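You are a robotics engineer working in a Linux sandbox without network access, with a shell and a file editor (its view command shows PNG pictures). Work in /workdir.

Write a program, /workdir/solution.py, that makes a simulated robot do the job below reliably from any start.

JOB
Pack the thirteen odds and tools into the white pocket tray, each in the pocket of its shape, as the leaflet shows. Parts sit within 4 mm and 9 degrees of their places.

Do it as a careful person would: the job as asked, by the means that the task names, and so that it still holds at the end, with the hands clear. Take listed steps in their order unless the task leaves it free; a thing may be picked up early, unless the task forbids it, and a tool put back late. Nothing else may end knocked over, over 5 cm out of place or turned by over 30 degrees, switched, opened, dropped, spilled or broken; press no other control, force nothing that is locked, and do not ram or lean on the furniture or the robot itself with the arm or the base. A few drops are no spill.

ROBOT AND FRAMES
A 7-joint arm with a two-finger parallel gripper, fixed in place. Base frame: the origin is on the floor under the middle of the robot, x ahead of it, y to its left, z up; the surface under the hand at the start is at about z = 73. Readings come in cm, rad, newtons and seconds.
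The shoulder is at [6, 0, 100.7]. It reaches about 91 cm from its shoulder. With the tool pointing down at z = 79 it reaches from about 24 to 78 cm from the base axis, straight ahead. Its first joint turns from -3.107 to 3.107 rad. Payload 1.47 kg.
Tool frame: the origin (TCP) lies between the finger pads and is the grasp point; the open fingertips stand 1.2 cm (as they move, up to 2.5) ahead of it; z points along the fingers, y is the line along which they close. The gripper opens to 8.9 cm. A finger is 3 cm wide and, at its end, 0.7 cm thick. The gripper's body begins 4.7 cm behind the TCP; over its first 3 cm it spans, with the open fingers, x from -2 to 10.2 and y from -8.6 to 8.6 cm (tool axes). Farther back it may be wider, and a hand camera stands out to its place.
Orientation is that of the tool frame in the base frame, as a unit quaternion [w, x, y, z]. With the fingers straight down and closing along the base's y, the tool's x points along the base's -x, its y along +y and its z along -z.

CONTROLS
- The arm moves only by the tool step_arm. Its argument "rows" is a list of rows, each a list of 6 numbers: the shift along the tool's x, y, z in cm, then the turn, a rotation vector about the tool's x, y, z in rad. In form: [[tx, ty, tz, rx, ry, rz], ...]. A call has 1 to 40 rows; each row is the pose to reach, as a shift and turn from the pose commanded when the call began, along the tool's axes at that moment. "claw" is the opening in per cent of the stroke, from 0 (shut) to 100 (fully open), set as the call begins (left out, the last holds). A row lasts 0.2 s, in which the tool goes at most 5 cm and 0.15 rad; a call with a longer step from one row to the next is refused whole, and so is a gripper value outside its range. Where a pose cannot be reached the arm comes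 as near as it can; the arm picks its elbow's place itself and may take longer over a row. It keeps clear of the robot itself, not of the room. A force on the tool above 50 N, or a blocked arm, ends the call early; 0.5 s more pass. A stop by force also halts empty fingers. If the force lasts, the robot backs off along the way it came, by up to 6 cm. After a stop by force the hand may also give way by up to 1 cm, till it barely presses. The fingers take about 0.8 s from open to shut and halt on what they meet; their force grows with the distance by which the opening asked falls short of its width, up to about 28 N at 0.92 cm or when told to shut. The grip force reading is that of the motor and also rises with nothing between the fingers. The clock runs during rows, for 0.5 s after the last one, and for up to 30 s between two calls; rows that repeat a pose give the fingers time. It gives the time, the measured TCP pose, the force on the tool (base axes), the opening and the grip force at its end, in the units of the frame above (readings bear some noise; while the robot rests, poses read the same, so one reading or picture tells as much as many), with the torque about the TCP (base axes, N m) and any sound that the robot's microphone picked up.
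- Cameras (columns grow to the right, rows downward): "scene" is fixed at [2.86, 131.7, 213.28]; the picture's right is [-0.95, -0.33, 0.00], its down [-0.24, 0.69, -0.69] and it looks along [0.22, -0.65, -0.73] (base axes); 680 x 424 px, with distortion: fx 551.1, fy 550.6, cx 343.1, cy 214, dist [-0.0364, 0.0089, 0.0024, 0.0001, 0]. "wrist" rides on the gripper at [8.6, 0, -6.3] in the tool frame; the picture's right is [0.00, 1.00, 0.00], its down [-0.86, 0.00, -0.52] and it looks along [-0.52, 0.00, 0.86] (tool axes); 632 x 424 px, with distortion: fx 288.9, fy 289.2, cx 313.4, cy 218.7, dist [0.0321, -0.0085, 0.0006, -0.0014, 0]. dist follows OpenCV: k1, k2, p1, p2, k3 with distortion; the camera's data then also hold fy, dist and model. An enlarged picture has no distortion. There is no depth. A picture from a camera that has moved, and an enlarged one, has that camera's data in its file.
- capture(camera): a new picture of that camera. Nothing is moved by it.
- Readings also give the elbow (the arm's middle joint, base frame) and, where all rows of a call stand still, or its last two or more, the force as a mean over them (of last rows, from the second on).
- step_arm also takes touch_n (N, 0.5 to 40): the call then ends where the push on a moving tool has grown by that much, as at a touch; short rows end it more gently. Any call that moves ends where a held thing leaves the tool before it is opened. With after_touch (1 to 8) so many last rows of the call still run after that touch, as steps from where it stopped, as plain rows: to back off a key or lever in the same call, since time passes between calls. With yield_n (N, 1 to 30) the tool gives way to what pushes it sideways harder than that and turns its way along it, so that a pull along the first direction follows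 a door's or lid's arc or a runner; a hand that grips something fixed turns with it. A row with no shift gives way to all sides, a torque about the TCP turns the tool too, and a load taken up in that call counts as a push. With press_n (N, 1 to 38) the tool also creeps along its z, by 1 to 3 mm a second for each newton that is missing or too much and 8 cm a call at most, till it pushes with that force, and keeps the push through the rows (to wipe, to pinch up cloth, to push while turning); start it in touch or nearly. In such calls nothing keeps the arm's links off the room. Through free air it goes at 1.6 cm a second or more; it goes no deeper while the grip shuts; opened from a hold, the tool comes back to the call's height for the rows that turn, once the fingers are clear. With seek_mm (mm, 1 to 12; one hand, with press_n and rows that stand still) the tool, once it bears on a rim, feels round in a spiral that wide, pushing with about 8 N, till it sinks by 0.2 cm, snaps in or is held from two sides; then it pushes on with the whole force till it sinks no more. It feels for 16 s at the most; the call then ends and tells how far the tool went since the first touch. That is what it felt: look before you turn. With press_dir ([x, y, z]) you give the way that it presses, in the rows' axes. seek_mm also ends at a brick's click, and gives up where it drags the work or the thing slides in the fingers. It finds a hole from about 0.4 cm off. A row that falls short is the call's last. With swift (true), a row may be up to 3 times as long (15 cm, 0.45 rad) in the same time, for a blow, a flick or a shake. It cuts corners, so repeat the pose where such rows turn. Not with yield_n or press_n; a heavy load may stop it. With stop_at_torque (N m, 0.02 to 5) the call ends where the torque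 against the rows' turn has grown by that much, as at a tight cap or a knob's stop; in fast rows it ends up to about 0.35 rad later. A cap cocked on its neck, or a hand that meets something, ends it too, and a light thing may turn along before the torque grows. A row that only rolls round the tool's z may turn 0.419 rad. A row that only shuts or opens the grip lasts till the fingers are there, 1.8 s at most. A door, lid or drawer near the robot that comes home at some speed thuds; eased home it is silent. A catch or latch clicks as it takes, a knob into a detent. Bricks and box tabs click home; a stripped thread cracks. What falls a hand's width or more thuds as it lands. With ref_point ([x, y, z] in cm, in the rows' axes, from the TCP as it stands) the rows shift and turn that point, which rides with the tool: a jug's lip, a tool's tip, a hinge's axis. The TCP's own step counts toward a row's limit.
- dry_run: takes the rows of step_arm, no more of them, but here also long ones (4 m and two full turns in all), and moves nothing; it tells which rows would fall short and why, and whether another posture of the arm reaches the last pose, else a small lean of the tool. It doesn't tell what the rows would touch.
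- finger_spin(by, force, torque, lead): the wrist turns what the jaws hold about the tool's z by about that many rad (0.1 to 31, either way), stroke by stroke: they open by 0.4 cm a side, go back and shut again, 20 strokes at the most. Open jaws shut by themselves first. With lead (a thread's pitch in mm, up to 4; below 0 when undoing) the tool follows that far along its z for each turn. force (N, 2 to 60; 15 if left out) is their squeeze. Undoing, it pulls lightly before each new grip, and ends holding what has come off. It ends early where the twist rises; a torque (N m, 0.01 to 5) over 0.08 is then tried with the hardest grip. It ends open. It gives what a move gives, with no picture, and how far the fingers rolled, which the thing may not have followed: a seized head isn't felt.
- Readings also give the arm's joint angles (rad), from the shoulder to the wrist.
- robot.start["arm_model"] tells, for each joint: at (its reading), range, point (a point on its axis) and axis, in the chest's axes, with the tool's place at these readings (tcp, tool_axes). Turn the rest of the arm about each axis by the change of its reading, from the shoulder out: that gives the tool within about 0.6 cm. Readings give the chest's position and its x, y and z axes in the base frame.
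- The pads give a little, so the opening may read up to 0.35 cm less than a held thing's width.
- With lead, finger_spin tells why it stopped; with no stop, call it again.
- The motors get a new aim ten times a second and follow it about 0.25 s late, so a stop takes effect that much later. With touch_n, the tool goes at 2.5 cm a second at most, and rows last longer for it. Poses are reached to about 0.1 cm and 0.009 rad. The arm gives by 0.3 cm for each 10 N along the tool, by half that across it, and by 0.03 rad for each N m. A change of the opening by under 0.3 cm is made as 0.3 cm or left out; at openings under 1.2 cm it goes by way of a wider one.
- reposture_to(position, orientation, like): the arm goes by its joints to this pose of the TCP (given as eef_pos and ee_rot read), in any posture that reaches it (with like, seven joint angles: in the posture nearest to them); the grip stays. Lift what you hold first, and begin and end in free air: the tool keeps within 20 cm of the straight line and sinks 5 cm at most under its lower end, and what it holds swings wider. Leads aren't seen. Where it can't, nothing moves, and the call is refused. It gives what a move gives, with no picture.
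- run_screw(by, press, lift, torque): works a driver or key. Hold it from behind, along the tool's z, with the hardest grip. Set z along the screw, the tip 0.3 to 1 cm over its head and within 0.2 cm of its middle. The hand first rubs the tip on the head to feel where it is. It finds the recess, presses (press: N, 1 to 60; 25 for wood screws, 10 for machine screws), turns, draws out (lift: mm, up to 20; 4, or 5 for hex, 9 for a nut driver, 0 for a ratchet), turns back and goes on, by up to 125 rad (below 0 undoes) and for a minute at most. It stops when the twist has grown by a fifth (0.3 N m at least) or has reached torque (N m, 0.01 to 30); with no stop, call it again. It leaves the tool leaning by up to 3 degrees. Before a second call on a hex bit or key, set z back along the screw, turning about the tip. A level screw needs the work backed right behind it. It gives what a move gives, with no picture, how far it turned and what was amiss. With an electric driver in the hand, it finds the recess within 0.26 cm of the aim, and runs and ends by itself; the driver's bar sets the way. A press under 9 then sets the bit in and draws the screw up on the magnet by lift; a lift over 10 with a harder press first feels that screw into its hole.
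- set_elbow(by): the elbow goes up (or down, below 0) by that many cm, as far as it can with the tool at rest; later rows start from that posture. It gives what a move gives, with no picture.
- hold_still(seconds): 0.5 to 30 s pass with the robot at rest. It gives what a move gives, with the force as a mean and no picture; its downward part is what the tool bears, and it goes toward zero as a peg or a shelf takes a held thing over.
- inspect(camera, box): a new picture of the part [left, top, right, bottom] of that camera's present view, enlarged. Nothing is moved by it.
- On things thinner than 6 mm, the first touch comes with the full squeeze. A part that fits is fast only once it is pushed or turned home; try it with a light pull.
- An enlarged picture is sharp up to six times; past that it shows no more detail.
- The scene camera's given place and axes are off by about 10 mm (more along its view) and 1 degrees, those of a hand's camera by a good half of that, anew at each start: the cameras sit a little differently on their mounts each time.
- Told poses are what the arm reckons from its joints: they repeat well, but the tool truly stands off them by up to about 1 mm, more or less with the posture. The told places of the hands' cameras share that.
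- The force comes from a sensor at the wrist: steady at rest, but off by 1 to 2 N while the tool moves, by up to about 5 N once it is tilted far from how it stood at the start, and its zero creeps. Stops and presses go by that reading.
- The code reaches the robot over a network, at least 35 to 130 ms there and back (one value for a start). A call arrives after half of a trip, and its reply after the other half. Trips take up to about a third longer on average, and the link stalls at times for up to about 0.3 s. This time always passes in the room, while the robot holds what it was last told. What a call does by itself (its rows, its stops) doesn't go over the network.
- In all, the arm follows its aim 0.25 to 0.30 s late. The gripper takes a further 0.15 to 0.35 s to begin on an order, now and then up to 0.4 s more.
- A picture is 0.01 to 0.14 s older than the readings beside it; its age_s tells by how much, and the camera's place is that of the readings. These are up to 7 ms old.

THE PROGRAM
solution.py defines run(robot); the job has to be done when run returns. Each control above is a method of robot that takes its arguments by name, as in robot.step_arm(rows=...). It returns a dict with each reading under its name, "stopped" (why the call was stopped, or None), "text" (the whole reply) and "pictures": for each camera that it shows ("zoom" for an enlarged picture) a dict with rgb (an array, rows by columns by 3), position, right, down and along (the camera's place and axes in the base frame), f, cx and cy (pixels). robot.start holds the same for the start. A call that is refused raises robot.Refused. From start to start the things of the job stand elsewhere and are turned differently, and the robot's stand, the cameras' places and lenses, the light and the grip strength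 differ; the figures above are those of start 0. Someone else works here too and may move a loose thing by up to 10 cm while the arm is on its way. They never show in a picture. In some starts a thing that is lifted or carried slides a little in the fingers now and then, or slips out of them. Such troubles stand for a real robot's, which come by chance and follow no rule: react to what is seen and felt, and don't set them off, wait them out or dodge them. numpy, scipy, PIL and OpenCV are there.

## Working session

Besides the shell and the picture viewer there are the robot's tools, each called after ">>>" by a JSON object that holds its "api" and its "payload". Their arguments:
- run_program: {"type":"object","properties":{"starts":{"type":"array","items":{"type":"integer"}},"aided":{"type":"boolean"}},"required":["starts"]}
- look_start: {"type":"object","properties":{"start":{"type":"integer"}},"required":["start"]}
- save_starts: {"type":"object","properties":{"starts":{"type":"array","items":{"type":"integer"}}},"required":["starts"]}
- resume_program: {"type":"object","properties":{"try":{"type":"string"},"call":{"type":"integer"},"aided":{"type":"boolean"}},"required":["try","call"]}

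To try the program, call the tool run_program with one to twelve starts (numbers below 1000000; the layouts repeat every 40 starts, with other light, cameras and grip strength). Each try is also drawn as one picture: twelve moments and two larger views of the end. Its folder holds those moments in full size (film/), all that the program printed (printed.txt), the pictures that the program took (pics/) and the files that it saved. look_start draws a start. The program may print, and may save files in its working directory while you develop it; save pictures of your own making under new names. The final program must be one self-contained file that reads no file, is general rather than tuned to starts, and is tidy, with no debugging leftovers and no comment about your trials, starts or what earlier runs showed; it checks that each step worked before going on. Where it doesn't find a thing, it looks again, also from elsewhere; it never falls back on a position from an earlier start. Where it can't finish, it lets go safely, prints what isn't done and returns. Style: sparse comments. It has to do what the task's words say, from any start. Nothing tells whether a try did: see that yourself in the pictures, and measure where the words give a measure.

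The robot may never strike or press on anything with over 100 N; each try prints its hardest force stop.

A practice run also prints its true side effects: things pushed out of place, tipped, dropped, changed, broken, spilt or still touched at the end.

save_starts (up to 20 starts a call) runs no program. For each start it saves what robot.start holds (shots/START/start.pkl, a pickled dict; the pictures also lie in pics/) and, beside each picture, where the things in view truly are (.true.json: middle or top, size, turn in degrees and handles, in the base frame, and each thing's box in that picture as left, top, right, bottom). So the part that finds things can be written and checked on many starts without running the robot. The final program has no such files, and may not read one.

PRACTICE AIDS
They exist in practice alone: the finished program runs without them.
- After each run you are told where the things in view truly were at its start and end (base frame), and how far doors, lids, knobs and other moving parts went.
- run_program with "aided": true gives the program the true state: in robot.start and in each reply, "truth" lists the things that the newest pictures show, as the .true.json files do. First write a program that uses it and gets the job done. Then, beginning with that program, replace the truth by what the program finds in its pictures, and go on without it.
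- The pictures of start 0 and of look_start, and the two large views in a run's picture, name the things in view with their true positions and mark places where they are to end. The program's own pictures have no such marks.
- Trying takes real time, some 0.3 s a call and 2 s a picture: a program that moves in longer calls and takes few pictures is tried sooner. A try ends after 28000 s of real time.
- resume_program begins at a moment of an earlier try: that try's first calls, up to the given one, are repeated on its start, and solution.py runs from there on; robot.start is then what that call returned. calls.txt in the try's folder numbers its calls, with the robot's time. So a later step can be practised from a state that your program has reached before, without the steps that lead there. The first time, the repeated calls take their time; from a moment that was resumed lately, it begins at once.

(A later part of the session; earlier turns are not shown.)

```bash
cd /workdir && cat src/f_job.py
```

```text
# ---------------------------------------------------------------- the job

TABLE_GUESS = 73.0
SEEN = 0.36
SURVEY = ((0, 41, 0), (0.35, 38, -0.4), (0.9, 42, -0.3), (0.5, 55, 0.15),
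          (0, 57, 0.24), (-0.5, 55, 0.15), (-0.9, 42, -0.3), (-0.35, 38, -0.4))
SLIDES = ((0, 0), (0.5, 0), (1.1, 0), (0.4, 0.25), (0.4, -0.25), (0.4, 0.6), (0.4, -0.6))
NUDGES = ((0, 0), (0, 0), (0.14, 0), (-0.14, 0), (0, 0.12), (0, -0.12))


def trace(*a):
    pass


class Job:
    def __init__(self, robot):
        self.robot, self.arm, self.scene = robot, Arm(robot), Scene()
        self.held = self.grip = None
        self.sway = self.hunts = 0

    # ------------------------------------------------ getting about

    def load_points(self, opening):
        points = hand_points(round(opening, 1))
        if self.held is None:
            return points
        return np.vstack([points, apply(self.grip, self.held.part.surface[0][::2])])

    def above(self, tool, opening, level):
        """The tool raised till all that it bears is above this level."""
        return shifted(tool, UP * max(0, level - apply(tool, self.load_points(opening))[:, 2].min()))

    def route(self, goal, opening):
        """Polar corners from here to the goal: up, across at a height that clears everything, and down."""
        scene, points = self.scene, self.load_points(max(opening, self.arm.opening))
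        ends = self.arm.polar(), to_polar(goal)
        lowest = [apply(from_polar(end), points)[:, 2].min() - scene.table for end in ends]
        keep_low = self.held and all(item.T is not None for item in scene.items)
        best = None
        for height in (4.2, 6, 8.5, 11, 15)[0 if keep_low else 2:]:
            a, b = (end + np.eye(6)[2] * max(0, height - low) for end, low in zip(ends, lowest))
            for radius in (99, 56, 44):
                corners = [a] + [np.r_[end[0], radius, end[2:]] for end in (a, b) if end[1] > radius] + [b]
                poses = [T for p, q in zip(corners, corners[1:]) for T in between(p, q, 1.5, 0.12)]
                gap = min(min(scene.clearance(apply(T, points), self.held), 4 * strain(T)[0]) for T in poses)
                if any(scene.cluttered(apply(T, points)) for T in poses):
                    gap = min(gap, 0)
                if best is None or gap > best[0] + 0.2:
                    best = gap, [a] + corners + [b, ends[1]]
                if gap > 1.3:
                    return best[1]
        return best[1]

    def travel(self, goal, opening=None):
        arm = self.arm
        if np.linalg.norm(goal[:2, 3] - arm.aim[:2, 3]) < 1.2 and angle_between(goal, arm.aim) < 0.1:
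            return arm.line(goal, opening=opening)
        for again in (False, True):
            if again and not self.unwind():
                break
            poses = arm.path(self.route(goal, opening or arm.opening))
            if arm.can_follow(poses):
                return arm.follow(poses, opening)
        return False

    def unwind(self):
        """Takes the arm up into free air and there into its plain posture."""
        arm = self.arm
        polar = arm.polar()
        high = np.array([polar[0], 40, self.scene.table + 35, 0, 0, 0])
        arm.rise(4)
        arm.follow(arm.path(self.route(from_polar(high + np.eye(6)[5] * np.clip(polar[5], -2, 2)), arm.opening)))
        return arm.tool[2, 3] > self.scene.table + 20 and arm.reposture(high)

    def straighten(self):
        if self.arm.joints[5] < 0 or abs(self.arm.joints[4]) > 1.3:
            self.unwind()
        self.arm.raise_elbow()

    def station(self, bearing, radius, lean, height=32):
        return from_polar([bearing, radius, self.scene.table + height, 0, -CAMERA_PITCH - lean, 0])

    def station_over(self, T, height, aside=0, back=0):
        bearing, radius = to_polar(T)[:2]
        near = np.clip(radius, 34 + back, 60)
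        return self.station(bearing + aside / near, near - back, max(-0.55, (radius - near) / 45 - 0.28), height)

    def look(self, box=None):
        view = self.arm.look(box)
        self.mark_known(view)
        return view

    def mark_known(self, view):
        view.known[:] = 0
        if self.scene.leaflet is not None:
            view.cover(view.known, apply(self.scene.leaflet, LEAFLET.points))
        view.cover(view.known, apply(self.scene.tray, TRAY_BULK.points))
        view.odds_cache.clear()

    def zoom(self, view, points):
        uv = view.project(points)
        half = np.clip(np.abs(uv - uv.mean(0)).max(0) + 15, view.size / 11, view.size / 2)
        middle = np.clip(uv.mean(0), half, view.size - half)
        return self.look([*(middle - half), *(middle + half)])

    def look_twice(self, view):
        """This view and one from beside it, so that heights can be told."""
        arm, scene = self.arm, self.scene
        level = self.above(arm.aim, arm.opening, scene.table + 8.5)
        goals = [shifted(level, 8 * side * unit(arm.aim[:3, 1] * (1, 1, 0))) for side in (1, -1)]
        goal = min(goals, key=lambda T: scene.room_cost(T, arm.opening) + posture_cost(T)
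                   + 0.01 * np.linalg.norm((T - scene.tray)[:2, 3]))
        poses = straight(arm.aim, level, 2) + straight(level, goal, 2)
        if scene.room_cost(goal, arm.opening) < np.inf and arm.can_follow(poses) and arm.follow(poses):
            return [view, self.look()]
        return [view]

    # ------------------------------------------------ the first look round

    def survey(self):
        arm, scene = self.arm, self.scene
        start = [View(picture) for picture in self.robot.start["pictures"].values()]
        scene.tray = upright(best_tray(find_tray(view, TABLE_GUESS) for view in start).T, TABLE_GUESS)
        high = arm.polar()
        high[1:3] = min(high[1], 45), max(high[2], scene.table + 31)
        arm.follow(arm.path([high]), STROKE, settle=0)
        views = self.look_round(to_polar(scene.tray)[0])
        fit = best_tray(find_tray(view, scene.table) for view in views[::4])
        if fit.support < 0.5:
            views += self.look_round(-to_polar(scene.tray)[0])
            fit = best_tray(find_tray(view, scene.table) for view in views)
        if fit.support < 0.5:
            return False
        scene.tray = upright(fit.T, scene.table)
        close = self.calibrate(views)
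        for view in views + close:
            view.pose = view.told @ arm.fix
            self.mark_known(view)
        scene.leaflet = find_leaflet(views, scene.tray)
        for view in views + close:
            self.mark_known(view)
        parts = dict.fromkeys(item.part for item in scene.items)
        self.assign([lead for part in parts for view in views for lead in self.scan(view, part)], scene.items)
        for view in close:
            self.refresh([view])
        for item in scene.items:
            if item.T is None:
                self.hunt(item, fallen=False)
        scene.map_table(views)
        return True

    def look_round(self, bearing):
        views = []
        for turn, radius, lean in SURVEY:
            self.arm.follow(self.arm.path([to_polar(self.station(bearing + turn, radius, lean))]))
            if not views:
                self.arm.raise_elbow()
            views.append(self.arm.look())
        return views

    def calibrate(self, views):
        """Looks at the tray from four sides to learn how the camera really sits on the hand."""
        arm, scene = self.arm, self.scene
        for _ in range(3):
            bearing, radius = to_polar(scene.tray)[:2]
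            close = []
            for twist, height, lean in ((-2.2, 14, 0), (-1.1, 18, 0.3), (1.1, 18, 0.3), (2.2, 14, 0)):
                T = from_polar([bearing, radius - 2, scene.table + height, 0, 0, twist]) @ pose(turn=(0, lean, 0))
                arm.follow(arm.path([to_polar(T)]))
                close.append(arm.look())
            sightings = []
            for view in views + close:
                fit = Fit(scene.tray)
                for reach in (1.2, 0.2):
                    fit = fit_pose([view], TRAY, fit.T, (2, 2, 2, 0.03, 0.03, 0.05), reach)
                if fit.support > 0.6 and fit.seen > 180:
                    sightings.append((view, fit.T))
            if sum(view in close for view, _ in sightings) >= 3:
                arm.fix, scene.tray, left = calibrate(sightings, scene.tray)
                arm.mount = frame(*np.mean([inv(view.reading) @ view.told for view in close], 0)[:3].T)
                trace('calibrated', arm.fix[:3, 3].round(2), scene.tray[:3, 3].round(2), left.round(2))
                if np.sort(left)[-2] < 0.25:
                    break
            arm.follow(arm.path([to_polar(self.station(bearing, radius - 6, 0))]))
            views = [arm.look()]
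            scene.tray = upright(find_tray(views[0], scene.table).T, scene.table)
        return close

    def scan(self, view, part, fallen=False):
        """Looks for the part all over the picture; gives leads as (rating, part, pose)."""
        scene, tumbles = self.scene, UPRIGHT + part.tumbles() * fallen
        centre = view.on_level([view.centre], scene.table)[0]
        fits = search(view, part, scene.table, centre, 42, scene.things() + [(TRAY_BULK, scene.tray)], tumbles)
        if fallen:
            fits += [fit for fit in search(view, part, scene.table + TRAY_TOP, scene.tray[:3, 3], 19, scene.things(),
                                           tumbles, ASKEW) if scene.over_tray(apply(fit.T, part.middle), 2)]
        return [(fit.rating * min(1, fit.visible + 0.2), part, fit.T) for fit in fits]

    def assign(self, leads, items, least=SEEN):
        """Gives the best leads to those of the items that are lost."""
        scene = self.scene
        for rating, part, T in sorted(leads, key=lambda lead: -lead[0]):
            middle = apply(T, part.middle)
            item = next((item for item in items if item.part is part and item.T is None), None)
            if (item and rating > least and np.linalg.norm(middle - scene.tray[:3, 3]) < 62
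                    and all(np.linalg.norm(middle - lead) > 1.5 for lead in item.false_leads)
                    and all(shape.distance(apply(inv(P), middle[None]))[0] > 0.6 for shape, P in scene.things())):
                item.put(T)
                trace('found', item.name, round(rating, 2), middle.round(1), T[2, :3].round(1))

    # ------------------------------------------------ keeping track

    def sight_tray(self, views):
        """Brings the tray's pose up to date. None if too little of it shows, False if it isn't where it was."""
        scene = self.scene
        fit = fit_pose(views, TRAY, scene.tray, (0.5, 0.5, 0.08, 0.004, 0.004, 0.05), 0.35, scene.things())
        if fit.seen < 60:
            return None
        if fit.support < 0.5:
            trace('tray lost', round(fit.support, 2), fit.seen)
            return False
        scene.move_tray(upright(fit.T, scene.table))
        return fit

    def regain_tray(self):
        scene = self.scene
        for aside, back in ((0, 0), (12, 6), (-12, 6)):
            self.travel(self.station_over(scene.tray, 24, aside, back))
            view = self.arm.look()
            if self.held:
                view.cover(view.blind, apply(view.tool @ self.grip, self.held.part.points))
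            fit = find_tray(view, scene.table, scene.load())
            trace('tray again', round(fit.support, 2), fit.seen, (fit.T - scene.tray)[:3, 3].round(1))
            if fit.support > 0.5:
                scene.move_tray(upright(fit.T, scene.table))
                return True
        return False

    def sight(self, views, item, thorough):
        """The best fit of the item where it should be, or else near there; None if it can't be seen from here."""
        scene, part, view = self.scene, item.part, views[0]
        things = scene.things(item) + [(TRAY_BULK, scene.tray)]
        mask = masked(view, things, apply(item.T, part.middle))
        if judge(view, part, Fit(item.T), mask).visible < 0.5:
            return None
        spread = ASKEW if len(views) > 1 else LYING
        fits = [judge(view, part, fit_pose(views, part, item.T, spread, 0.4, things), mask)]
        if fits[0].rating < SEEN + 0.1:
            fits += search(view, part, scene.table, item.T[:3, 3], 15, things, UPRIGHT + part.tumbles() * thorough)
        return max(fits, key=lambda fit: fit.rating)

    def refresh(self, views, first=None):
        """Checks the tray and the loose parts near the hand; the first counts as lost if it isn't there."""
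        scene = self.scene
        if self.sight_tray(views) is False:
            self.regain_tray()
            return False
        for item in sorted(scene.items, key=lambda item: item is not first):
            if item.T is None or item.packed or item is self.held:
                continue
            if item is not first and np.linalg.norm((item.T - views[0].tool)[:2, 3]) > 24:
                continue
            fit = self.sight(views if item is first else views[:1], item, item is first)
            trace('sight', item.name, fit and (round(fit.rating, 2), round(fit.support, 2), round(fit.visible, 2), (fit.T - item.T)[:3, 3].round(2))) if item is first or fit and (fit.rating < SEEN + 0.1 or np.linalg.norm((fit.T - item.T)[:3, 3]) > 1) else 0
            if fit and fit.rating > SEEN:
                item.put(fit.T)
            elif item is first:
                item.false_leads.append(apply(item.T, item.part.middle))
                item.T = None
        return True

    def look_closely(self, item, view):
        """Reads from an enlarged picture which way round the part stands."""
        part, scene = item.part, self.scene
        view = self.zoom(view, apply(item.T, part.points))
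        fit = fit_pose([view], part, item.T, LYING, 0.15, scene.things(item) + [(TRAY_BULK, scene.tray)])
        item.T, item.marks_read = read_marks(view, part, fit.T), True

    def hunt(self, item, fallen=True):
        """Looks for a lost part, first near where it was, then everywhere; in the end a faint lead will do."""
        scene, leads = self.scene, []
        item.packed = item.marks_read = False
        self.hunts += 1
        bearing = to_polar(scene.tray)[0] + 0.12 * (self.hunts % 3 - 1)
        stations = [self.station_over(T, 25, aside, back) for T in (item.last, scene.tray) if fallen and T is not None
                    for aside, back in ((0, 0), (7, 8), (-7, 8))]
        for station in stations + [self.station(bearing + turn, radius, lean, 29) for turn, radius, lean in SURVEY]:
            self.travel(station, STROKE)
            view = self.look()
            if self.sight_tray([view]) is False:
                self.regain_tray()
            leads += self.scan(view, item.part, fallen)
            self.assign(leads, [item], SEEN + 0.1)
            if item.T is not None:
                return True
        self.assign(leads, [item], 0.2)
        if item.T is None:
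            item.false_leads.clear()
        return item.T is not None

    # ------------------------------------------------ taking a part

    def choose(self, item):
        arm, scene = self.arm, self.scene
        for again in (False, True):
            if again and not self.unwind():
                break
            for moves in (scene.moves_home(item, arm.aim), scene.moves_aside(item, arm.aim)):
                for move in itertools.islice(moves, 8):
                    pick, place = move.pick(item.T), scene.target(move) @ move.hand
                    if arm.can_follow(arm.path(to_polar(shifted(T, z * UP)) for T, z in
                                               ((pick, 7), (pick, 0), (pick, 5), (place, 5), (place, 0)))):
                        trace('move', item.name, move.home, round(move.cost, 1), move.skew, to_polar(pick).round(2), to_polar(place).round(2))
                        return move
        return None

    def close_in(self, item):
        """Brings the open fingers just over the part, as often as it takes; returns the move that then holds."""
        scene, part = self.scene, item.part
        move, low = None, False
        for _ in range(9):
            move = move or self.choose(item)
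            if move is None:
                return None
            planned = item.T
            top = apply(planned, part.points)[:, 2].max()
            level = top + 0.8 if low else max(top + 2, scene.table + 8.5)
            if not self.travel(self.above(move.pick(planned), move.opening, level), move.opening):
                move, low = None, False
                continue
            views = [self.look()]
            if not low and scene.near_tray(item):
                views = self.look_twice(views[0])
            if not self.refresh(views, item):
                move, low = None, False
            elif item.T is None or len(views) > 1 and self.accept(item, views[-1]):
                return None
            elif part.marks and not item.marks_read and item.T[2, 2] > 0.9:
                self.look_closely(item, views[-1])
                move, low = None, False
            elif (np.linalg.norm((item.T - planned)[:3, 3]) > 1 or angle_between(item.T, planned) > 0.15
                  or scene.pick_cost(item, move)[0] == np.inf):
                move, low = None, False
            elif low:
                return move
            else:
                low = True
        return None

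    def take(self, item, move):
        """Goes down and grips; True if the fingers then hold the part."""
        arm = self.arm
        pick = move.pick(item.T)
        arm.line(shifted(pick, UP * (arm.aim - pick)[2, 3]), settle=0)
        down = arm.line(pick, step=0.4, touch_n=5)
        if not down and (arm.tool - pick)[2, 3] < 0.5:
            down = arm.rise(0.15)
        trace('down', down, (arm.tool - pick)[:3, 3].round(2))
        if down:
            arm.slipped_at = None
            arm.grip(0)
            trace('gripped', arm.opening, move.width)
            if -0.55 < arm.opening - move.width < 0.35:
                self.sight_grip(self.look(), item, move)
                return True
            arm.grip(move.opening)
        self.back_off(item)
        return False

    def sight_grip(self, view, item, move):
        """Notes how the part sits in the fingers, which have centred it and turned it into line."""
        part, pads = item.part, pad_frame(view.tool, move.width)
        T = view.tool @ inv(move.hand)
        off = apply(move.swung(item.T), part.middle) - apply(T, part.middle)
        T = shifted(T, off - pads[:3, 1] * (off @ pads[:3, 1]))
        turn, lean = np.abs(move.skew)
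        spread = (0.08 + 0.3 * turn + lean, 0.03, 0.04 + lean, 0.004, 0.005 + 0.2 * lean, 0.005)
        fit = fit_pose([view], part, T, spread, 0.2 + 0.3 * turn + lean, base=pads)
        trace('in hand', round(fit.support, 2), fit.seen, (fit.T - T)[:3, 3].round(2), turn_of(fit.T @ inv(T)).round(3))
        self.held, self.grip = item, inv(view.tool) @ (fit.T if fit.support > 0.4 else T)
        self.sway = np.linalg.norm(view.tool[:2, 2])

    def back_off(self, item):
        level = max(apply(item.T, item.part.points)[:, 2].max() + 1.5, self.scene.table + 8.5)
        self.arm.line(self.above(self.arm.aim, self.arm.opening, level), step=1.2)

    # ------------------------------------------------ setting it down

    def holds(self, move):
        return self.arm.opening > move.width - 0.7 and self.arm.slipped_at is None

    def sight_held(self, view):
        """Checks whether the part has sunk in the fingers, or swung round the pads."""
        part, T, pads = self.held.part, view.tool @ self.grip, pad_frame(view.tool, self.arm.opening)
        aside = 0.03 + 0.3 * (self.sway + np.linalg.norm(view.tool[:2, 2]))
        best = fit_pose([view], part, T, (0.03, 0.02, 0.02, 0.003, 0.005, 0.003), 0.1).support
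        trace('held', round(best, 2))
        for drop, pitch in SLIDES:
            if best > (0.42 if pitch else 0.75):
                break
            guess = pads @ pose((0, 0, -drop), (0, pitch, 0)) @ inv(pads) @ T
            spread = (aside + 0.2, 0.015, 0.4, 0.003, 0.12, 0.003) if pitch else (aside, 0.015, 0.4, 0.003, 0.015, 0.003)
            fit = fit_pose([view], part, guess, spread, 0.3, base=pads)
            sunk = (apply(T, part.middle) - apply(fit.T, part.middle))[2]
            if fit.support > best + 0.25 or fit.support > best + 0.1 and sunk > 0.12 and not pitch:
                best, self.grip = fit.support, inv(view.tool) @ fit.T
                trace('  slid', round(best, 2), (apply(inv(pads) @ fit.T, part.middle) - apply(inv(pads) @ T, part.middle)).round(2), turn_of(inv(pads) @ fit.T @ inv(T) @ pads).round(3))
        self.held.T = self.held.last = view.tool @ self.grip

    def deliver(self, item, move):
        """Carries the part over its target, lines it up by sight and lowers it; True if it went down all the way."""
        arm, scene = self.arm, self.scene
        floor = scene.table + TRAY_TOP if move.home else apply(move.target, item.part.points)[:, 2].min()
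        nudges, gap = list(NUDGES), 2.0
        goal = scene.target(move) @ inv(self.grip)
        for _ in range(14):
            arrived = self.travel(self.above(goal, move.width, floor + gap))
            if not self.holds(move) or not nudges:
                return False
            view = self.look()
            self.sight_held(view)
            tray = self.sight_tray([view])
            if move.home and not tray:
                if not self.regain_tray():
                    return False
                goal, gap = scene.target(move) @ inv(self.grip), 2.0
                continue
            target = tray.T @ move.target if move.home else move.target
            goal = target @ inv(self.grip)
            tips = apply(goal, hand_points(round(move.width, 1)))[:, 2].min()
            raised = max(-0.1, floor + 0.1 - tips)
            if (posture_cost(goal) + scene.room_cost(shifted(goal, raised * UP), move.width + 1, item) == np.inf
                    or move.home and raised > item.part.depth - 0.25):
                trace('no room', round(raised, 2))
                return False
            miss = np.linalg.norm((apply(target, item.part.points) - apply(item.T, item.part.points))[:, :2], axis=1).max()
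            trace('line up', round(miss, 2), round(tray.support, 2) if tray else tray)
            if not arrived or miss > 0.3 or gap > 1:
                gap = 0.5 if miss < 1.5 else 2.0
                continue
            end = shifted(goal, np.r_[(goal[:2, :2] @ nudges.pop(0)), raised])
            arm.line(self.above(end, move.width, floor + 0.4), settle=1)
            arm.line(end, step=0.14, touch_n=4)
            short = (arm.tool - end)[2, 3]
            trace('lowered', round(short, 2), bool(arm.stopped), 'to seat', round(raised, 2), (arm.tool - end)[:2, 3].round(2))
            item.T = item.last = arm.tool @ self.grip
            entered = item.part.depth - raised - short
            if not move.home or entered > (0.2 if short < 0.35 else 0.45 * item.part.depth):
                return self.holds(move)
        return False

    def set_down(self, item, move, origin):
        """Puts a part that can't be delivered back where it lay, or failing that straight down."""
        arm = self.arm
        if not self.deliver(item, Move(move.hand, move.width, move.skew, origin)) and self.holds(move):
            goal = self.above(shifted(arm.aim, np.r_[(origin @ move.hand - arm.aim)[:2, 3], -99]), move.width, self.scene.table)
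            self.travel(shifted(goal, 4 * UP))
            arm.line(shifted(arm.aim, UP * (goal - arm.aim)[2, 3]), step=0.3, touch_n=3)
            item.T = item.last = arm.tool @ self.grip

    def accept(self, item, view):
        """Counts the part as packed if it lies in its pocket, the right way round."""
        scene = self.scene
        if scene.is_home(item) and item.part.marks and not item.marks_read:
            self.look_closely(item, view)
        item.packed = scene.is_home(item)
        if item.packed:
            item.T = item.last = scene.seat(item)
        return item.packed

    def seated(self, views, item):
        """Whether the pictures show the part home in its pocket; if not, notes where it is."""
        scene, part = self.scene, item.part
        seat, things = scene.seat(item), scene.things(item) + [(TRAY_BULK, scene.tray)]

        def rated(prior, spread, reach):
            fit = fit_pose(views, part, prior, spread, reach, things)
            return max(judge(view, part, fit, masked(view, things, apply(fit.T, part.middle)), scene.table + TRAY_TOP).rating
                       for view in views), settle(part, fit.T)

        rating, T = rated(seat, SEATED, 0.25)
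        trace('seated', item.name, round(rating, 2), (T - seat)[:3, 3].round(2))
        for lift in (0, 0.5, 1) if rating < 0.7 else ():
            other = rated(shifted(seat, lift * part.depth * UP), ASKEW, 0.5)
            if other[0] > max(rating + 0.1, 0.48):
                rating, T = other
                trace('  askew', round(rating, 2), (T - seat)[:3, 3].round(2), turn_of(inv(seat) @ T).round(2))
        item.T = item.last = T
        if rating > 0.4:
            return self.accept(item, views[-1])
        item.T, item.packed = None, False
        return False

    def check(self, item):
        views = self.look_twice(self.look())
        if self.sight_tray(views) is False and self.regain_tray():
            views = self.look_twice(self.look())
        return self.seated(views, item)

    def carry(self, item, move):
        """Takes the part to its target, lets go, and sees what became of it."""
        arm, origin = self.arm, move.swung(item.T)
        delivered = self.deliver(item, move)
        if not delivered and self.holds(move):
            item.failed_picks.append(origin @ move.hand)
            self.set_down(item, move, origin)
        slipped = not self.holds(move)
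        self.held = None
        if slipped:
            trace('slipped', item.name)
            item.T = item.last = (arm.tool if arm.slipped_at is None else arm.slipped_at) @ self.grip
        arm.grip(move.width + 1.0)
        self.back_off(item)
        if move.home and (delivered or np.linalg.norm((item.T - self.scene.target(move))[:2, 3]) < 2):
            self.check(item)
        elif slipped:
            item.T = None

    def pack(self, item):
        vain_hunts = 0
        for _ in range(12):
            if item.packed or vain_hunts == 2:
                return
            self.straighten()
            if item.T is None and not self.hunt(item):
                vain_hunts += 1
            elif move := self.close_in(item):
                if self.take(item, move):
                    self.carry(item, move)
                else:
                    item.failed_picks.append(move.pick(item.T))

    def inspect(self):
        """Looks over the packed tray once more."""
        self.straighten()
        for _ in range(2):
            views = []
            for aside in (-6, 6):
                self.travel(self.station_over(self.scene.tray, 18, aside), STROKE)
                views.append(self.look())
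            if self.sight_tray(views) or not self.regain_tray():
                break
        for item in self.scene.items:
            if item.packed:
                self.seated(views, item)

    def run(self):
        items = self.scene.items
        if not self.survey():
            print("Not done: the tray isn't to be found.")
            return
        for _ in range(2):
            for item in items:
                self.pack(item)
            self.inspect()
            if all(item.packed for item in items):
                return
        print("Not done:", ", ".join(item.name for item in items if not item.packed))


def run(robot):
    Job(robot).run()
```

```bash
cd /workdir && cat src/a_geom.py src/b_models.py src/b_parts.py
```

```text
"""Packs thirteen odds and tools into the pocket tray, in the leaflet's order. Lengths are in cm."""
import functools
import itertools

import cv2
import numpy as np
from scipy.ndimage import gaussian_filter, maximum_filter
from scipy.optimize import least_squares
from scipy.spatial import ConvexHull
from scipy.spatial.transform import Rotation

PI = np.pi
UP = np.array([0.0, 0.0, 1.0])
SHOULDER = np.array([6.0, 0.0, 100.7])


# ---------------------------------------------------------------- geometry

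def pose(shift=(0, 0, 0), turn=(0, 0, 0)):
    T = np.eye(4)
    T[:3, :3] = Rotation.from_rotvec(np.array(turn, float)).as_matrix()
    T[:3, 3] = shift
    return T


def frame(x, y, z, origin):
    T = np.eye(4)
    u, _, v = np.linalg.svd(np.column_stack([x, y, z]))
    T[:3, :3] = u @ v
    T[:3, 3] = origin
    return T


def inv(T):
    out = np.eye(4)
    out[:3, :3] = T[:3, :3].T
    out[:3, 3] = -T[:3, :3].T @ T[:3, 3]
    return out


def apply(T, points):
    return np.asarray(points) @ T[:3, :3].T + T[:3, 3]


def shifted(T, by):
    out = T.copy()
    out[:3, 3] += by
    return out


def upright(T, z):
    return pose((*T[:2, 3], z), (0, 0, heading(T[:3, 0])))


def turn_of(T):
    return Rotation.from_matrix(T[:3, :3]).as_rotvec()


def angle_between(A, B):
    return np.arccos(np.clip(((A[:3, :3] * B[:3, :3]).sum() - 1) / 2, -1, 1))


def unit(v):
    return v / np.maximum(np.linalg.norm(v, axis=-1, keepdims=True), 1e-12)


def wrap(angle, period=2 * PI):
    return (angle + period / 2) % period - period / 2


def heading(v):
    return np.arctan2(v[1], v[0])


def box(x0, x1, y0, y1, z0, z1, bevel=0.0):
    """Corner points of a box, its edges rounded by bevel."""
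    signs = np.array(list(itertools.product((-1, 1), repeat=3)))
    low, high = np.array([x0, y0, z0]), np.array([x1, y1, z1])
    inner = (low + high) / 2 + signs * ((high - low) / 2 - bevel)
    if not bevel:
        return inner
    fan = unit(np.array(list(itertools.product((0.0, 1.0), repeat=3))[1:]))
    return (inner[:, None] + bevel * signs[:, None] * fan).reshape(-1, 3)


def lathe(profile, at=(0, 0), sides=32):
    """Points of an upright turned shape; profile lists (height, radius)."""
    a = np.arange(sides) * 2 * PI / sides
    grow = 1 + (PI / sides) ** 2 / 3
    return np.vstack([np.column_stack([at[0] + r * grow * np.cos(a), at[1] + r * grow * np.sin(a), np.full(sides, h)])
                      for h, r in profile])


def rod(profile, height, sides=24):
    """The same, lying along x at this height."""
    return lathe(profile, (0, height), sides)[:, [2, 0, 1]]


class Shape:
    """A union of convex solids, each given as (colour, points)."""

    def __init__(self, solids):
        self.colours = np.array([COLOURS.index(c) for c, _ in solids])
        self.points = np.vstack([p for _, p in solids])
        planes, edges, triangles, self.first = [], [], [], []
        n_points = n_planes = 0
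        for k, (_, points) in enumerate(solids):
            hull = ConvexHull(points)
            own, face = np.unique(np.round(hull.equations, 5) + 0.0, axis=0, return_inverse=True)
            face = face.ravel() + n_planes
            stout = np.sort(np.ptp(points, axis=0))[1] > 0.5  # thin shafts glint, so their edges mislead
            for t, (corners, beside) in enumerate(zip(hull.simplices + n_points, hull.neighbors)):
                triangles.append([*corners, face[t], k])
                edges += [[corners[(j + 1) % 3], corners[(j + 2) % 3], face[t], face[o], k]
                          for j, o in enumerate(beside) if stout and face[t] < face[o]]
            planes.append(own)
            self.first.append(n_planes)
            n_points += len(points)
            n_planes += len(own)
        self.planes, self.edges, self.triangles = np.vstack(planes), np.array(edges), np.array(triangles)
        self.sharp = (self.planes[self.edges[:, 2], :3] * self.planes[self.edges[:, 3], :3]).sum(1) < 0.85
        self.low, self.high = self.points.min(0), self.points.max(0)
        self.middle = (self.low + self.high) / 2
        self.radius = np.linalg.norm(self.points - self.middle, axis=1).max()

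    def distance(self, points):
        """A lower bound of each point's distance to the shape, below 0 inside."""
        height = points @ self.planes[:, :3].T + self.planes[:, 3]
        return np.maximum.reduceat(height, self.first, axis=1).min(1)

    def cast(self, origin, rays, grow=0.0):
        """Where each ray first meets the shape, in ray lengths (inf if nowhere), and which solid."""
        height = (self.planes[:, :3] @ origin + self.planes[:, 3] - grow).astype(np.float32)
        rate = (rays @ self.planes[:, :3].T).astype(np.float32)
        rate[rate == 0] = 1e-9
        t = -height / rate
        enter = np.maximum.reduceat(np.where(rate < 0, t, 0), self.first, axis=1)
        leave = np.minimum.reduceat(np.where(rate > 0, t, np.inf), self.first, axis=1)
        enter[enter >= leave] = np.inf
        return enter.min(1), enter.argmin(1)

    def skin(self, count):
        """Evenly spread surface points, with their normals and solids."""
        a, b, c = (self.points[self.triangles[:, i]] for i in range(3))
        area = np.cumsum(np.linalg.norm(np.cross(b - a, c - a), axis=1))
        i = np.arange(count) + 0.5
        t = np.searchsorted(area, i / count * area[-1])
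        u, v = np.sqrt(i * 0.7548776662 % 1)[:, None], (i * 0.5698402910 % 1)[:, None]
        points = a[t] * (1 - u) + u * (b[t] * (1 - v) + c[t] * v)
        normals = self.planes[self.triangles[t, 3], :3]
        free = self.distance(points + 0.004 * normals) > 0
        return points[free], normals[free], self.triangles[t[free], 4]

    def outline(self, eye, focal, count):
        """Visible points where the colour changes: place, direction across, colours behind and ahead."""
        facing = self.planes[:, :3] @ eye + self.planes[:, 3] > 0
        one, two = facing[self.edges[:, 2]], facing[self.edges[:, 3]]
        edges = self.edges[(one != two) | (one & self.sharp)]
        a, b = self.points[edges[:, 0]], self.points[edges[:, 1]]
        length = np.linalg.norm(unit(b - eye) - unit(a - eye), axis=1) * focal + 1e-9
        end = np.cumsum(length)
        count = int(np.clip(end[-1] / 1.5, 8, count))
        s = (np.arange(count) + 0.5) / count * end[-1]
        k = np.searchsorted(end, s)
        along = (end[k] - s) / length[k]
        points = b[k] + (a[k] - b[k]) * along[:, None]
        rays = points - eye
        across = unit(np.cross(rays, b[k] - a[k]))
        aside = across * np.maximum(1.2 * np.linalg.norm(rays, axis=1, keepdims=True) / focal, 0.04)
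        seen = self.cast(eye, rays, -0.004)[0] > 1
        t, solid = self.cast(eye, np.vstack([rays - aside, rays + aside]))
        solid = np.where(np.isfinite(t), solid, -1).reshape(2, -1)
        colour = np.append(self.colours, -1)[solid]
        keep = seen & (colour[0] != colour[1]) & (solid == edges[k, 4]).any(0)
        return points[keep], across[keep], colour[:, keep]


# ---------------------------------------------------------------- the tray and the leaflet

TRAY_TOP = 2.2


def rectangle(x, y, length, width):
    return np.array([(-1, -1), (1, -1), (1, 1), (-1, 1)]) * (length / 2, width / 2) + (x, y)


def circle(x, y, diameter):
    return lathe([(0, diameter / 2)], (x, y), 40)[:, :2]


def stepped(y, x0, x1, x2, first, second):
    side = np.array([(x0, -first), (x1, -first), (x1, -second), (x2, -second)]) * (1, 0.5)
    return np.vstack([side, side[::-1] * (1, -1)]) + (0, y)


class Tray:
    """The edges of the tray's top face; its frame lies on the table, x along the rows."""

    middle = np.array([0, 0, TRAY_TOP])
    rings = [rectangle(0, 0, 30, 21)[::-1],
             stepped(-8.2, -13.625, -5.375, 1.625, 2.65, 1.05), rectangle(9.5, -8.2, 5.85, 2.65),
             rectangle(-7.5, -4, 12.25, 2.25), stepped(-4, 0.375, 6.475, 13.625, 1.85, 2.85),
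             circle(-10.8, 1.2, 5.45), circle(-3.5, 1.2, 4.25), rectangle(4, 1.2, 5.05, 3.85),
             rectangle(11.2, 1.2, 4.25, 3.25), rectangle(-11, 7.4, 4.45, 2.45), rectangle(-5.2, 7.4, 1.95, 2.85),
             circle(0, 7.4, 2.75), circle(5.2, 7.4, 2.75), circle(11.2, 7.4, 3.45)]

    def __init__(self):
        points, across = [], []
        for k, ring in enumerate(self.rings):
            for a, b in zip(ring, np.roll(ring, -1, 0)):
                length = np.linalg.norm(b - a)
                count = 1 if len(ring) > 8 else int(length / (0.4 if k else 0.9))
                for t in (np.arange(count) + 1) / (count + 1):
                    points.append([*(a + t * (b - a)), TRAY_TOP])
                    across.append([(b - a)[1] / length, (a - b)[0] / length, 0])
        self.points, self.across = np.array(points), np.array(across)

    def outline(self, *_):
        return self.points, self.across, None


TRAY = Tray()
TRAY_BULK = Shape([("white", box(-15.4, 15.4, -10.9, 10.9, 0, TRAY_TOP))])

# The leaflet and its stand; the frame lies in the middle of the sheet's foot, x toward its back.
LEAFLET = Shape([("white", np.array([(x, y, z) for x, z in ((0, 0), (13.4, 26.5), (19.3, 0)) for y in (-21, 21)]))])


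# ---------------------------------------------------------------- the parts

def block(length, width, z0, z1, bevel=0.0):
    return box(-length / 2, length / 2, -width / 2, width / 2, z0, z1, bevel)


def cut(points, z0, z1):
    return np.column_stack([points[:, :2], np.clip(points[:, 2], z0, z1)])


def drum(radius, z0, z1, chamfer=0.0, at=(0, 0), sides=32):
    top = [(z1 - chamfer, radius), (z1, radius - chamfer)] if chamfer else [(z1, radius)]
    return lathe([(z0, radius)] + top, at, sides)


def ring(radius, z, count, at=(0, 0), turn=0.0):
    a = np.arange(count) * 2 * PI / count + turn
    return np.column_stack([at[0] + radius * np.cos(a), at[1] + radius * np.sin(a), np.full(count, z)])


class Part(Shape):
    """Its frame lies in the middle of its underside, x along its length.

    kind: "rod" lies along x, "drum" stands along z, "block" has flat sides. body: the box that the fingers may take.
    marks: pairs of points that differ in colour, which tell how it is turned; they repeat so many times a turn.
    """

    def __init__(self, kind, solids, body, depth, marks=None, repeats=0):
        super().__init__(solids)
        self.kind, self.depth, self.marks, self.repeats = kind, depth, marks, repeats
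        self.body = np.array(body, float).reshape(3, 2)
        self.turns = {"drum": 0, "block": 2}[kind] if self.radius < 5 else 1
        points, normals, solid = self.skin(900)
        colour = self.colours[solid]
        share = np.sqrt(np.bincount(colour).astype(float) + 1e-9)
        keep = np.arange(len(points)) * 0.618034 % 1 < 260 / (share.sum() * share[colour])
        self.surface = points[keep], normals[keep], colour[keep]

    def resting(self, turn, place):
        """Its pose when turned so and set down on this place."""
        T = pose(turn=turn)
        return shifted(T, place - np.r_[apply(T, self.middle)[:2], apply(T, self.points)[:, 2].min()])

    def tumbles(self):
        """The ways that it can lie after a fall, as turns."""
        sides = ((PI / 2, 0, 0), (-PI / 2, 0, 0), (0, PI / 2, 0), (0, -PI / 2, 0), (PI, 0, 0))
        return {0: sides[::4], 1: sides[:2] * (self.kind == "block"), 2: sides}[self.turns]


SCREWDRIVER = Part("rod", [("green", rod([(-7.52, 0.9), (-7.25, 1.2), (-0.3, 1.2), (0.5, 0.7)], 1.2)),
                           ("steel", rod([(0.5, 0.22), (6.5, 0.22), (7.45, 0.08)], 1.2, 12))],
                   (-6.0, -0.4, -1.2, 1.2, 0, 2.4), 1.3)
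BRUSH = Part("block", [("red", box(-6.38, 0.2, -0.8, 0.8, 0.3, 1.44, 0.3)),
                       ("red", box(-0.25, 1.1, -1.24, 1.24, 0.18, 1.58, 0.25)),
                       ("steel", box(0.8, 3.44, -1.3, 1.3, 0.14, 1.66, 0.05)),
                       ("black", box(3.44, 6.44, -1.2, 1.2, 0.17, 1.63))],
             (-0.2, 3.0, -1.3, 1.3, 0.1, 1.7), 0.8)
MARKER = Part("rod", [("white", rod([(-5.98, 0.76), (-5.8, 0.95), (2.23, 0.95)], 0.95)),
                      ("blue", rod([(-5.57, 0.965), (-4.58, 0.965)], 0.95)),
                      ("blue", rod([(2.23, 1.0), (5.9, 1.0), (6.03, 0.88)], 0.95))],
              (-2.5, 2.5, -0.95, 0.95, 0, 1.9), 0.9)
FUSE_HOLDER = Part("block", [("white", block(5.6, 2.4, 0, 2.38, 0.12)), ("brick", block(3.2, 1.2, 2.38, 2.4))],
                   (-2.8, 2.8, -1.2, 1.2, 0, 2.4), 1.2)
TIMER = Part("drum", [("orange", lathe([(0, 2.37), (0.22, 2.59), (2.21, 2.59), (2.42, 2.38)])),
                      ("white", drum(2.24, 2.42, 2.44)), ("black", drum(0.78, 2.44, 3.1, 0.08, sides=24))],
             (-2.6, 2.6, -2.6, 2.6, 0, 2.3), 1.1,
             marks=(ring(1.8, 2.44, 12), ring(1.8, 2.44, 12, turn=PI / 12)), repeats=12)
BUZZER = Part("drum", [("black", drum(2.0, 0, 1.92)), ("steel", drum(1.65, 1.92, 2.15))],
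              (-2, 2, -2, 2, 0, 1.9), 1.0)
CHARGER = Part("block", [("white", block(4.8, 3.6, 0, 2.8, 0.3)), ("black", block(1.3, 0.6, 2.8, 2.81))],
               (-2.4, 2.4, -1.8, 1.8, 0.2, 2.6), 1.2,
               marks=(box(-0.3, 0.3, 0.1, 0.15, 2.81, 2.81), box(-1.3, 1.3, -0.5, 0.5, 2.8, 2.8)), repeats=1)
TRANSFORMER = Part("block", [("iron", block(3.96, 2.96, 0, 3.14)), ("yellow", cut(block(2.56, 2.97, 2, 3.6, 0.38), 3.14, 4))],
                   (-2, 2, -1.5, 1.5, 0, 3.0), 1.3)
BOTTLE = Part("block", [("wine", block(4.17, 2.17, 0, 5.02, 0.25)), ("gold", drum(0.8, 5.02, 6.8, 0.08, sides=24))],
              (-2.1, 2.1, -1.1, 1.1, 0.2, 4.8), 1.6)
BATTERY = Part("block", [("teal", cut(block(2.58, 1.68, 0, 4.54, 0.16), 0, 3.35)),
                         ("copper", cut(block(2.58, 1.68, 0, 4.54, 0.16), 3.35, 5)),
                         ("steel", drum(0.34, 4.54, 4.8, 0.05, (0.63, 0), 12)),
                         ("steel", drum(0.27, 4.54, 4.8, 0.05, (-0.63, 0), 12))],
               (-1.3, 1.3, -0.85, 0.85, 0.1, 4.4), 1.6,
               marks=(ring(0.3, 4.8, 12, (0.64, 0)), ring(0.55, 4.55, 12, (0.64, 0))), repeats=1)
CAPACITOR = Part("drum", [("navy", drum(1.24, 0, 4.18, 0.11)), ("steel", drum(0.93, 4.18, 4.2))],
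                 (-1.25, 1.25, -1.25, 1.25, 0, 4.0), 1.6,
                 marks=[np.vstack([ring(r, z, 8, (x, 0)) for x in (-0.5, 0.5) for z in (4.22, 4.3, 4.38)])
                        for r in (0.06, 0.28)], repeats=2)
MOTOR = Part("drum", [("black", drum(1.6, 0, 0.7)), ("can", drum(1.6, 0.7, 3.77, 0.14)),
                      ("can", drum(0.15, 3.77, 4.69, sides=8)), ("gold", drum(0.44, 4.69, 5.25, 0.05, sides=12))],
             (-1.6, 1.6, -1.6, 1.6, 0, 3.6), 1.6)

# The leaflet's steps: name, part, and its pocket's x, y and turn on the tray.
STEPS = [("screwdriver", SCREWDRIVER, -6, -8.2, 0), ("brush", BRUSH, 7, -4, 0), ("marker", MARKER, -7.5, -4, 0),
         ("fuse holder", FUSE_HOLDER, 9.5, -8.2, 0), ("timer", TIMER, -10.8, 1.2, 0), ("buzzer", BUZZER, -3.5, 1.2, 0),
         ("charger", CHARGER, 4, 1.2, 0), ("transformer", TRANSFORMER, 11.2, 1.2, 0), ("bottle", BOTTLE, -11, 7.4, 0),
         ("battery", BATTERY, -5.2, 7.4, PI / 2), ("first capacitor", CAPACITOR, 0, 7.4, 0),
         ("second capacitor", CAPACITOR, 5.2, 7.4, 0), ("motor", MOTOR, 11.2, 7.4, 0)]
```

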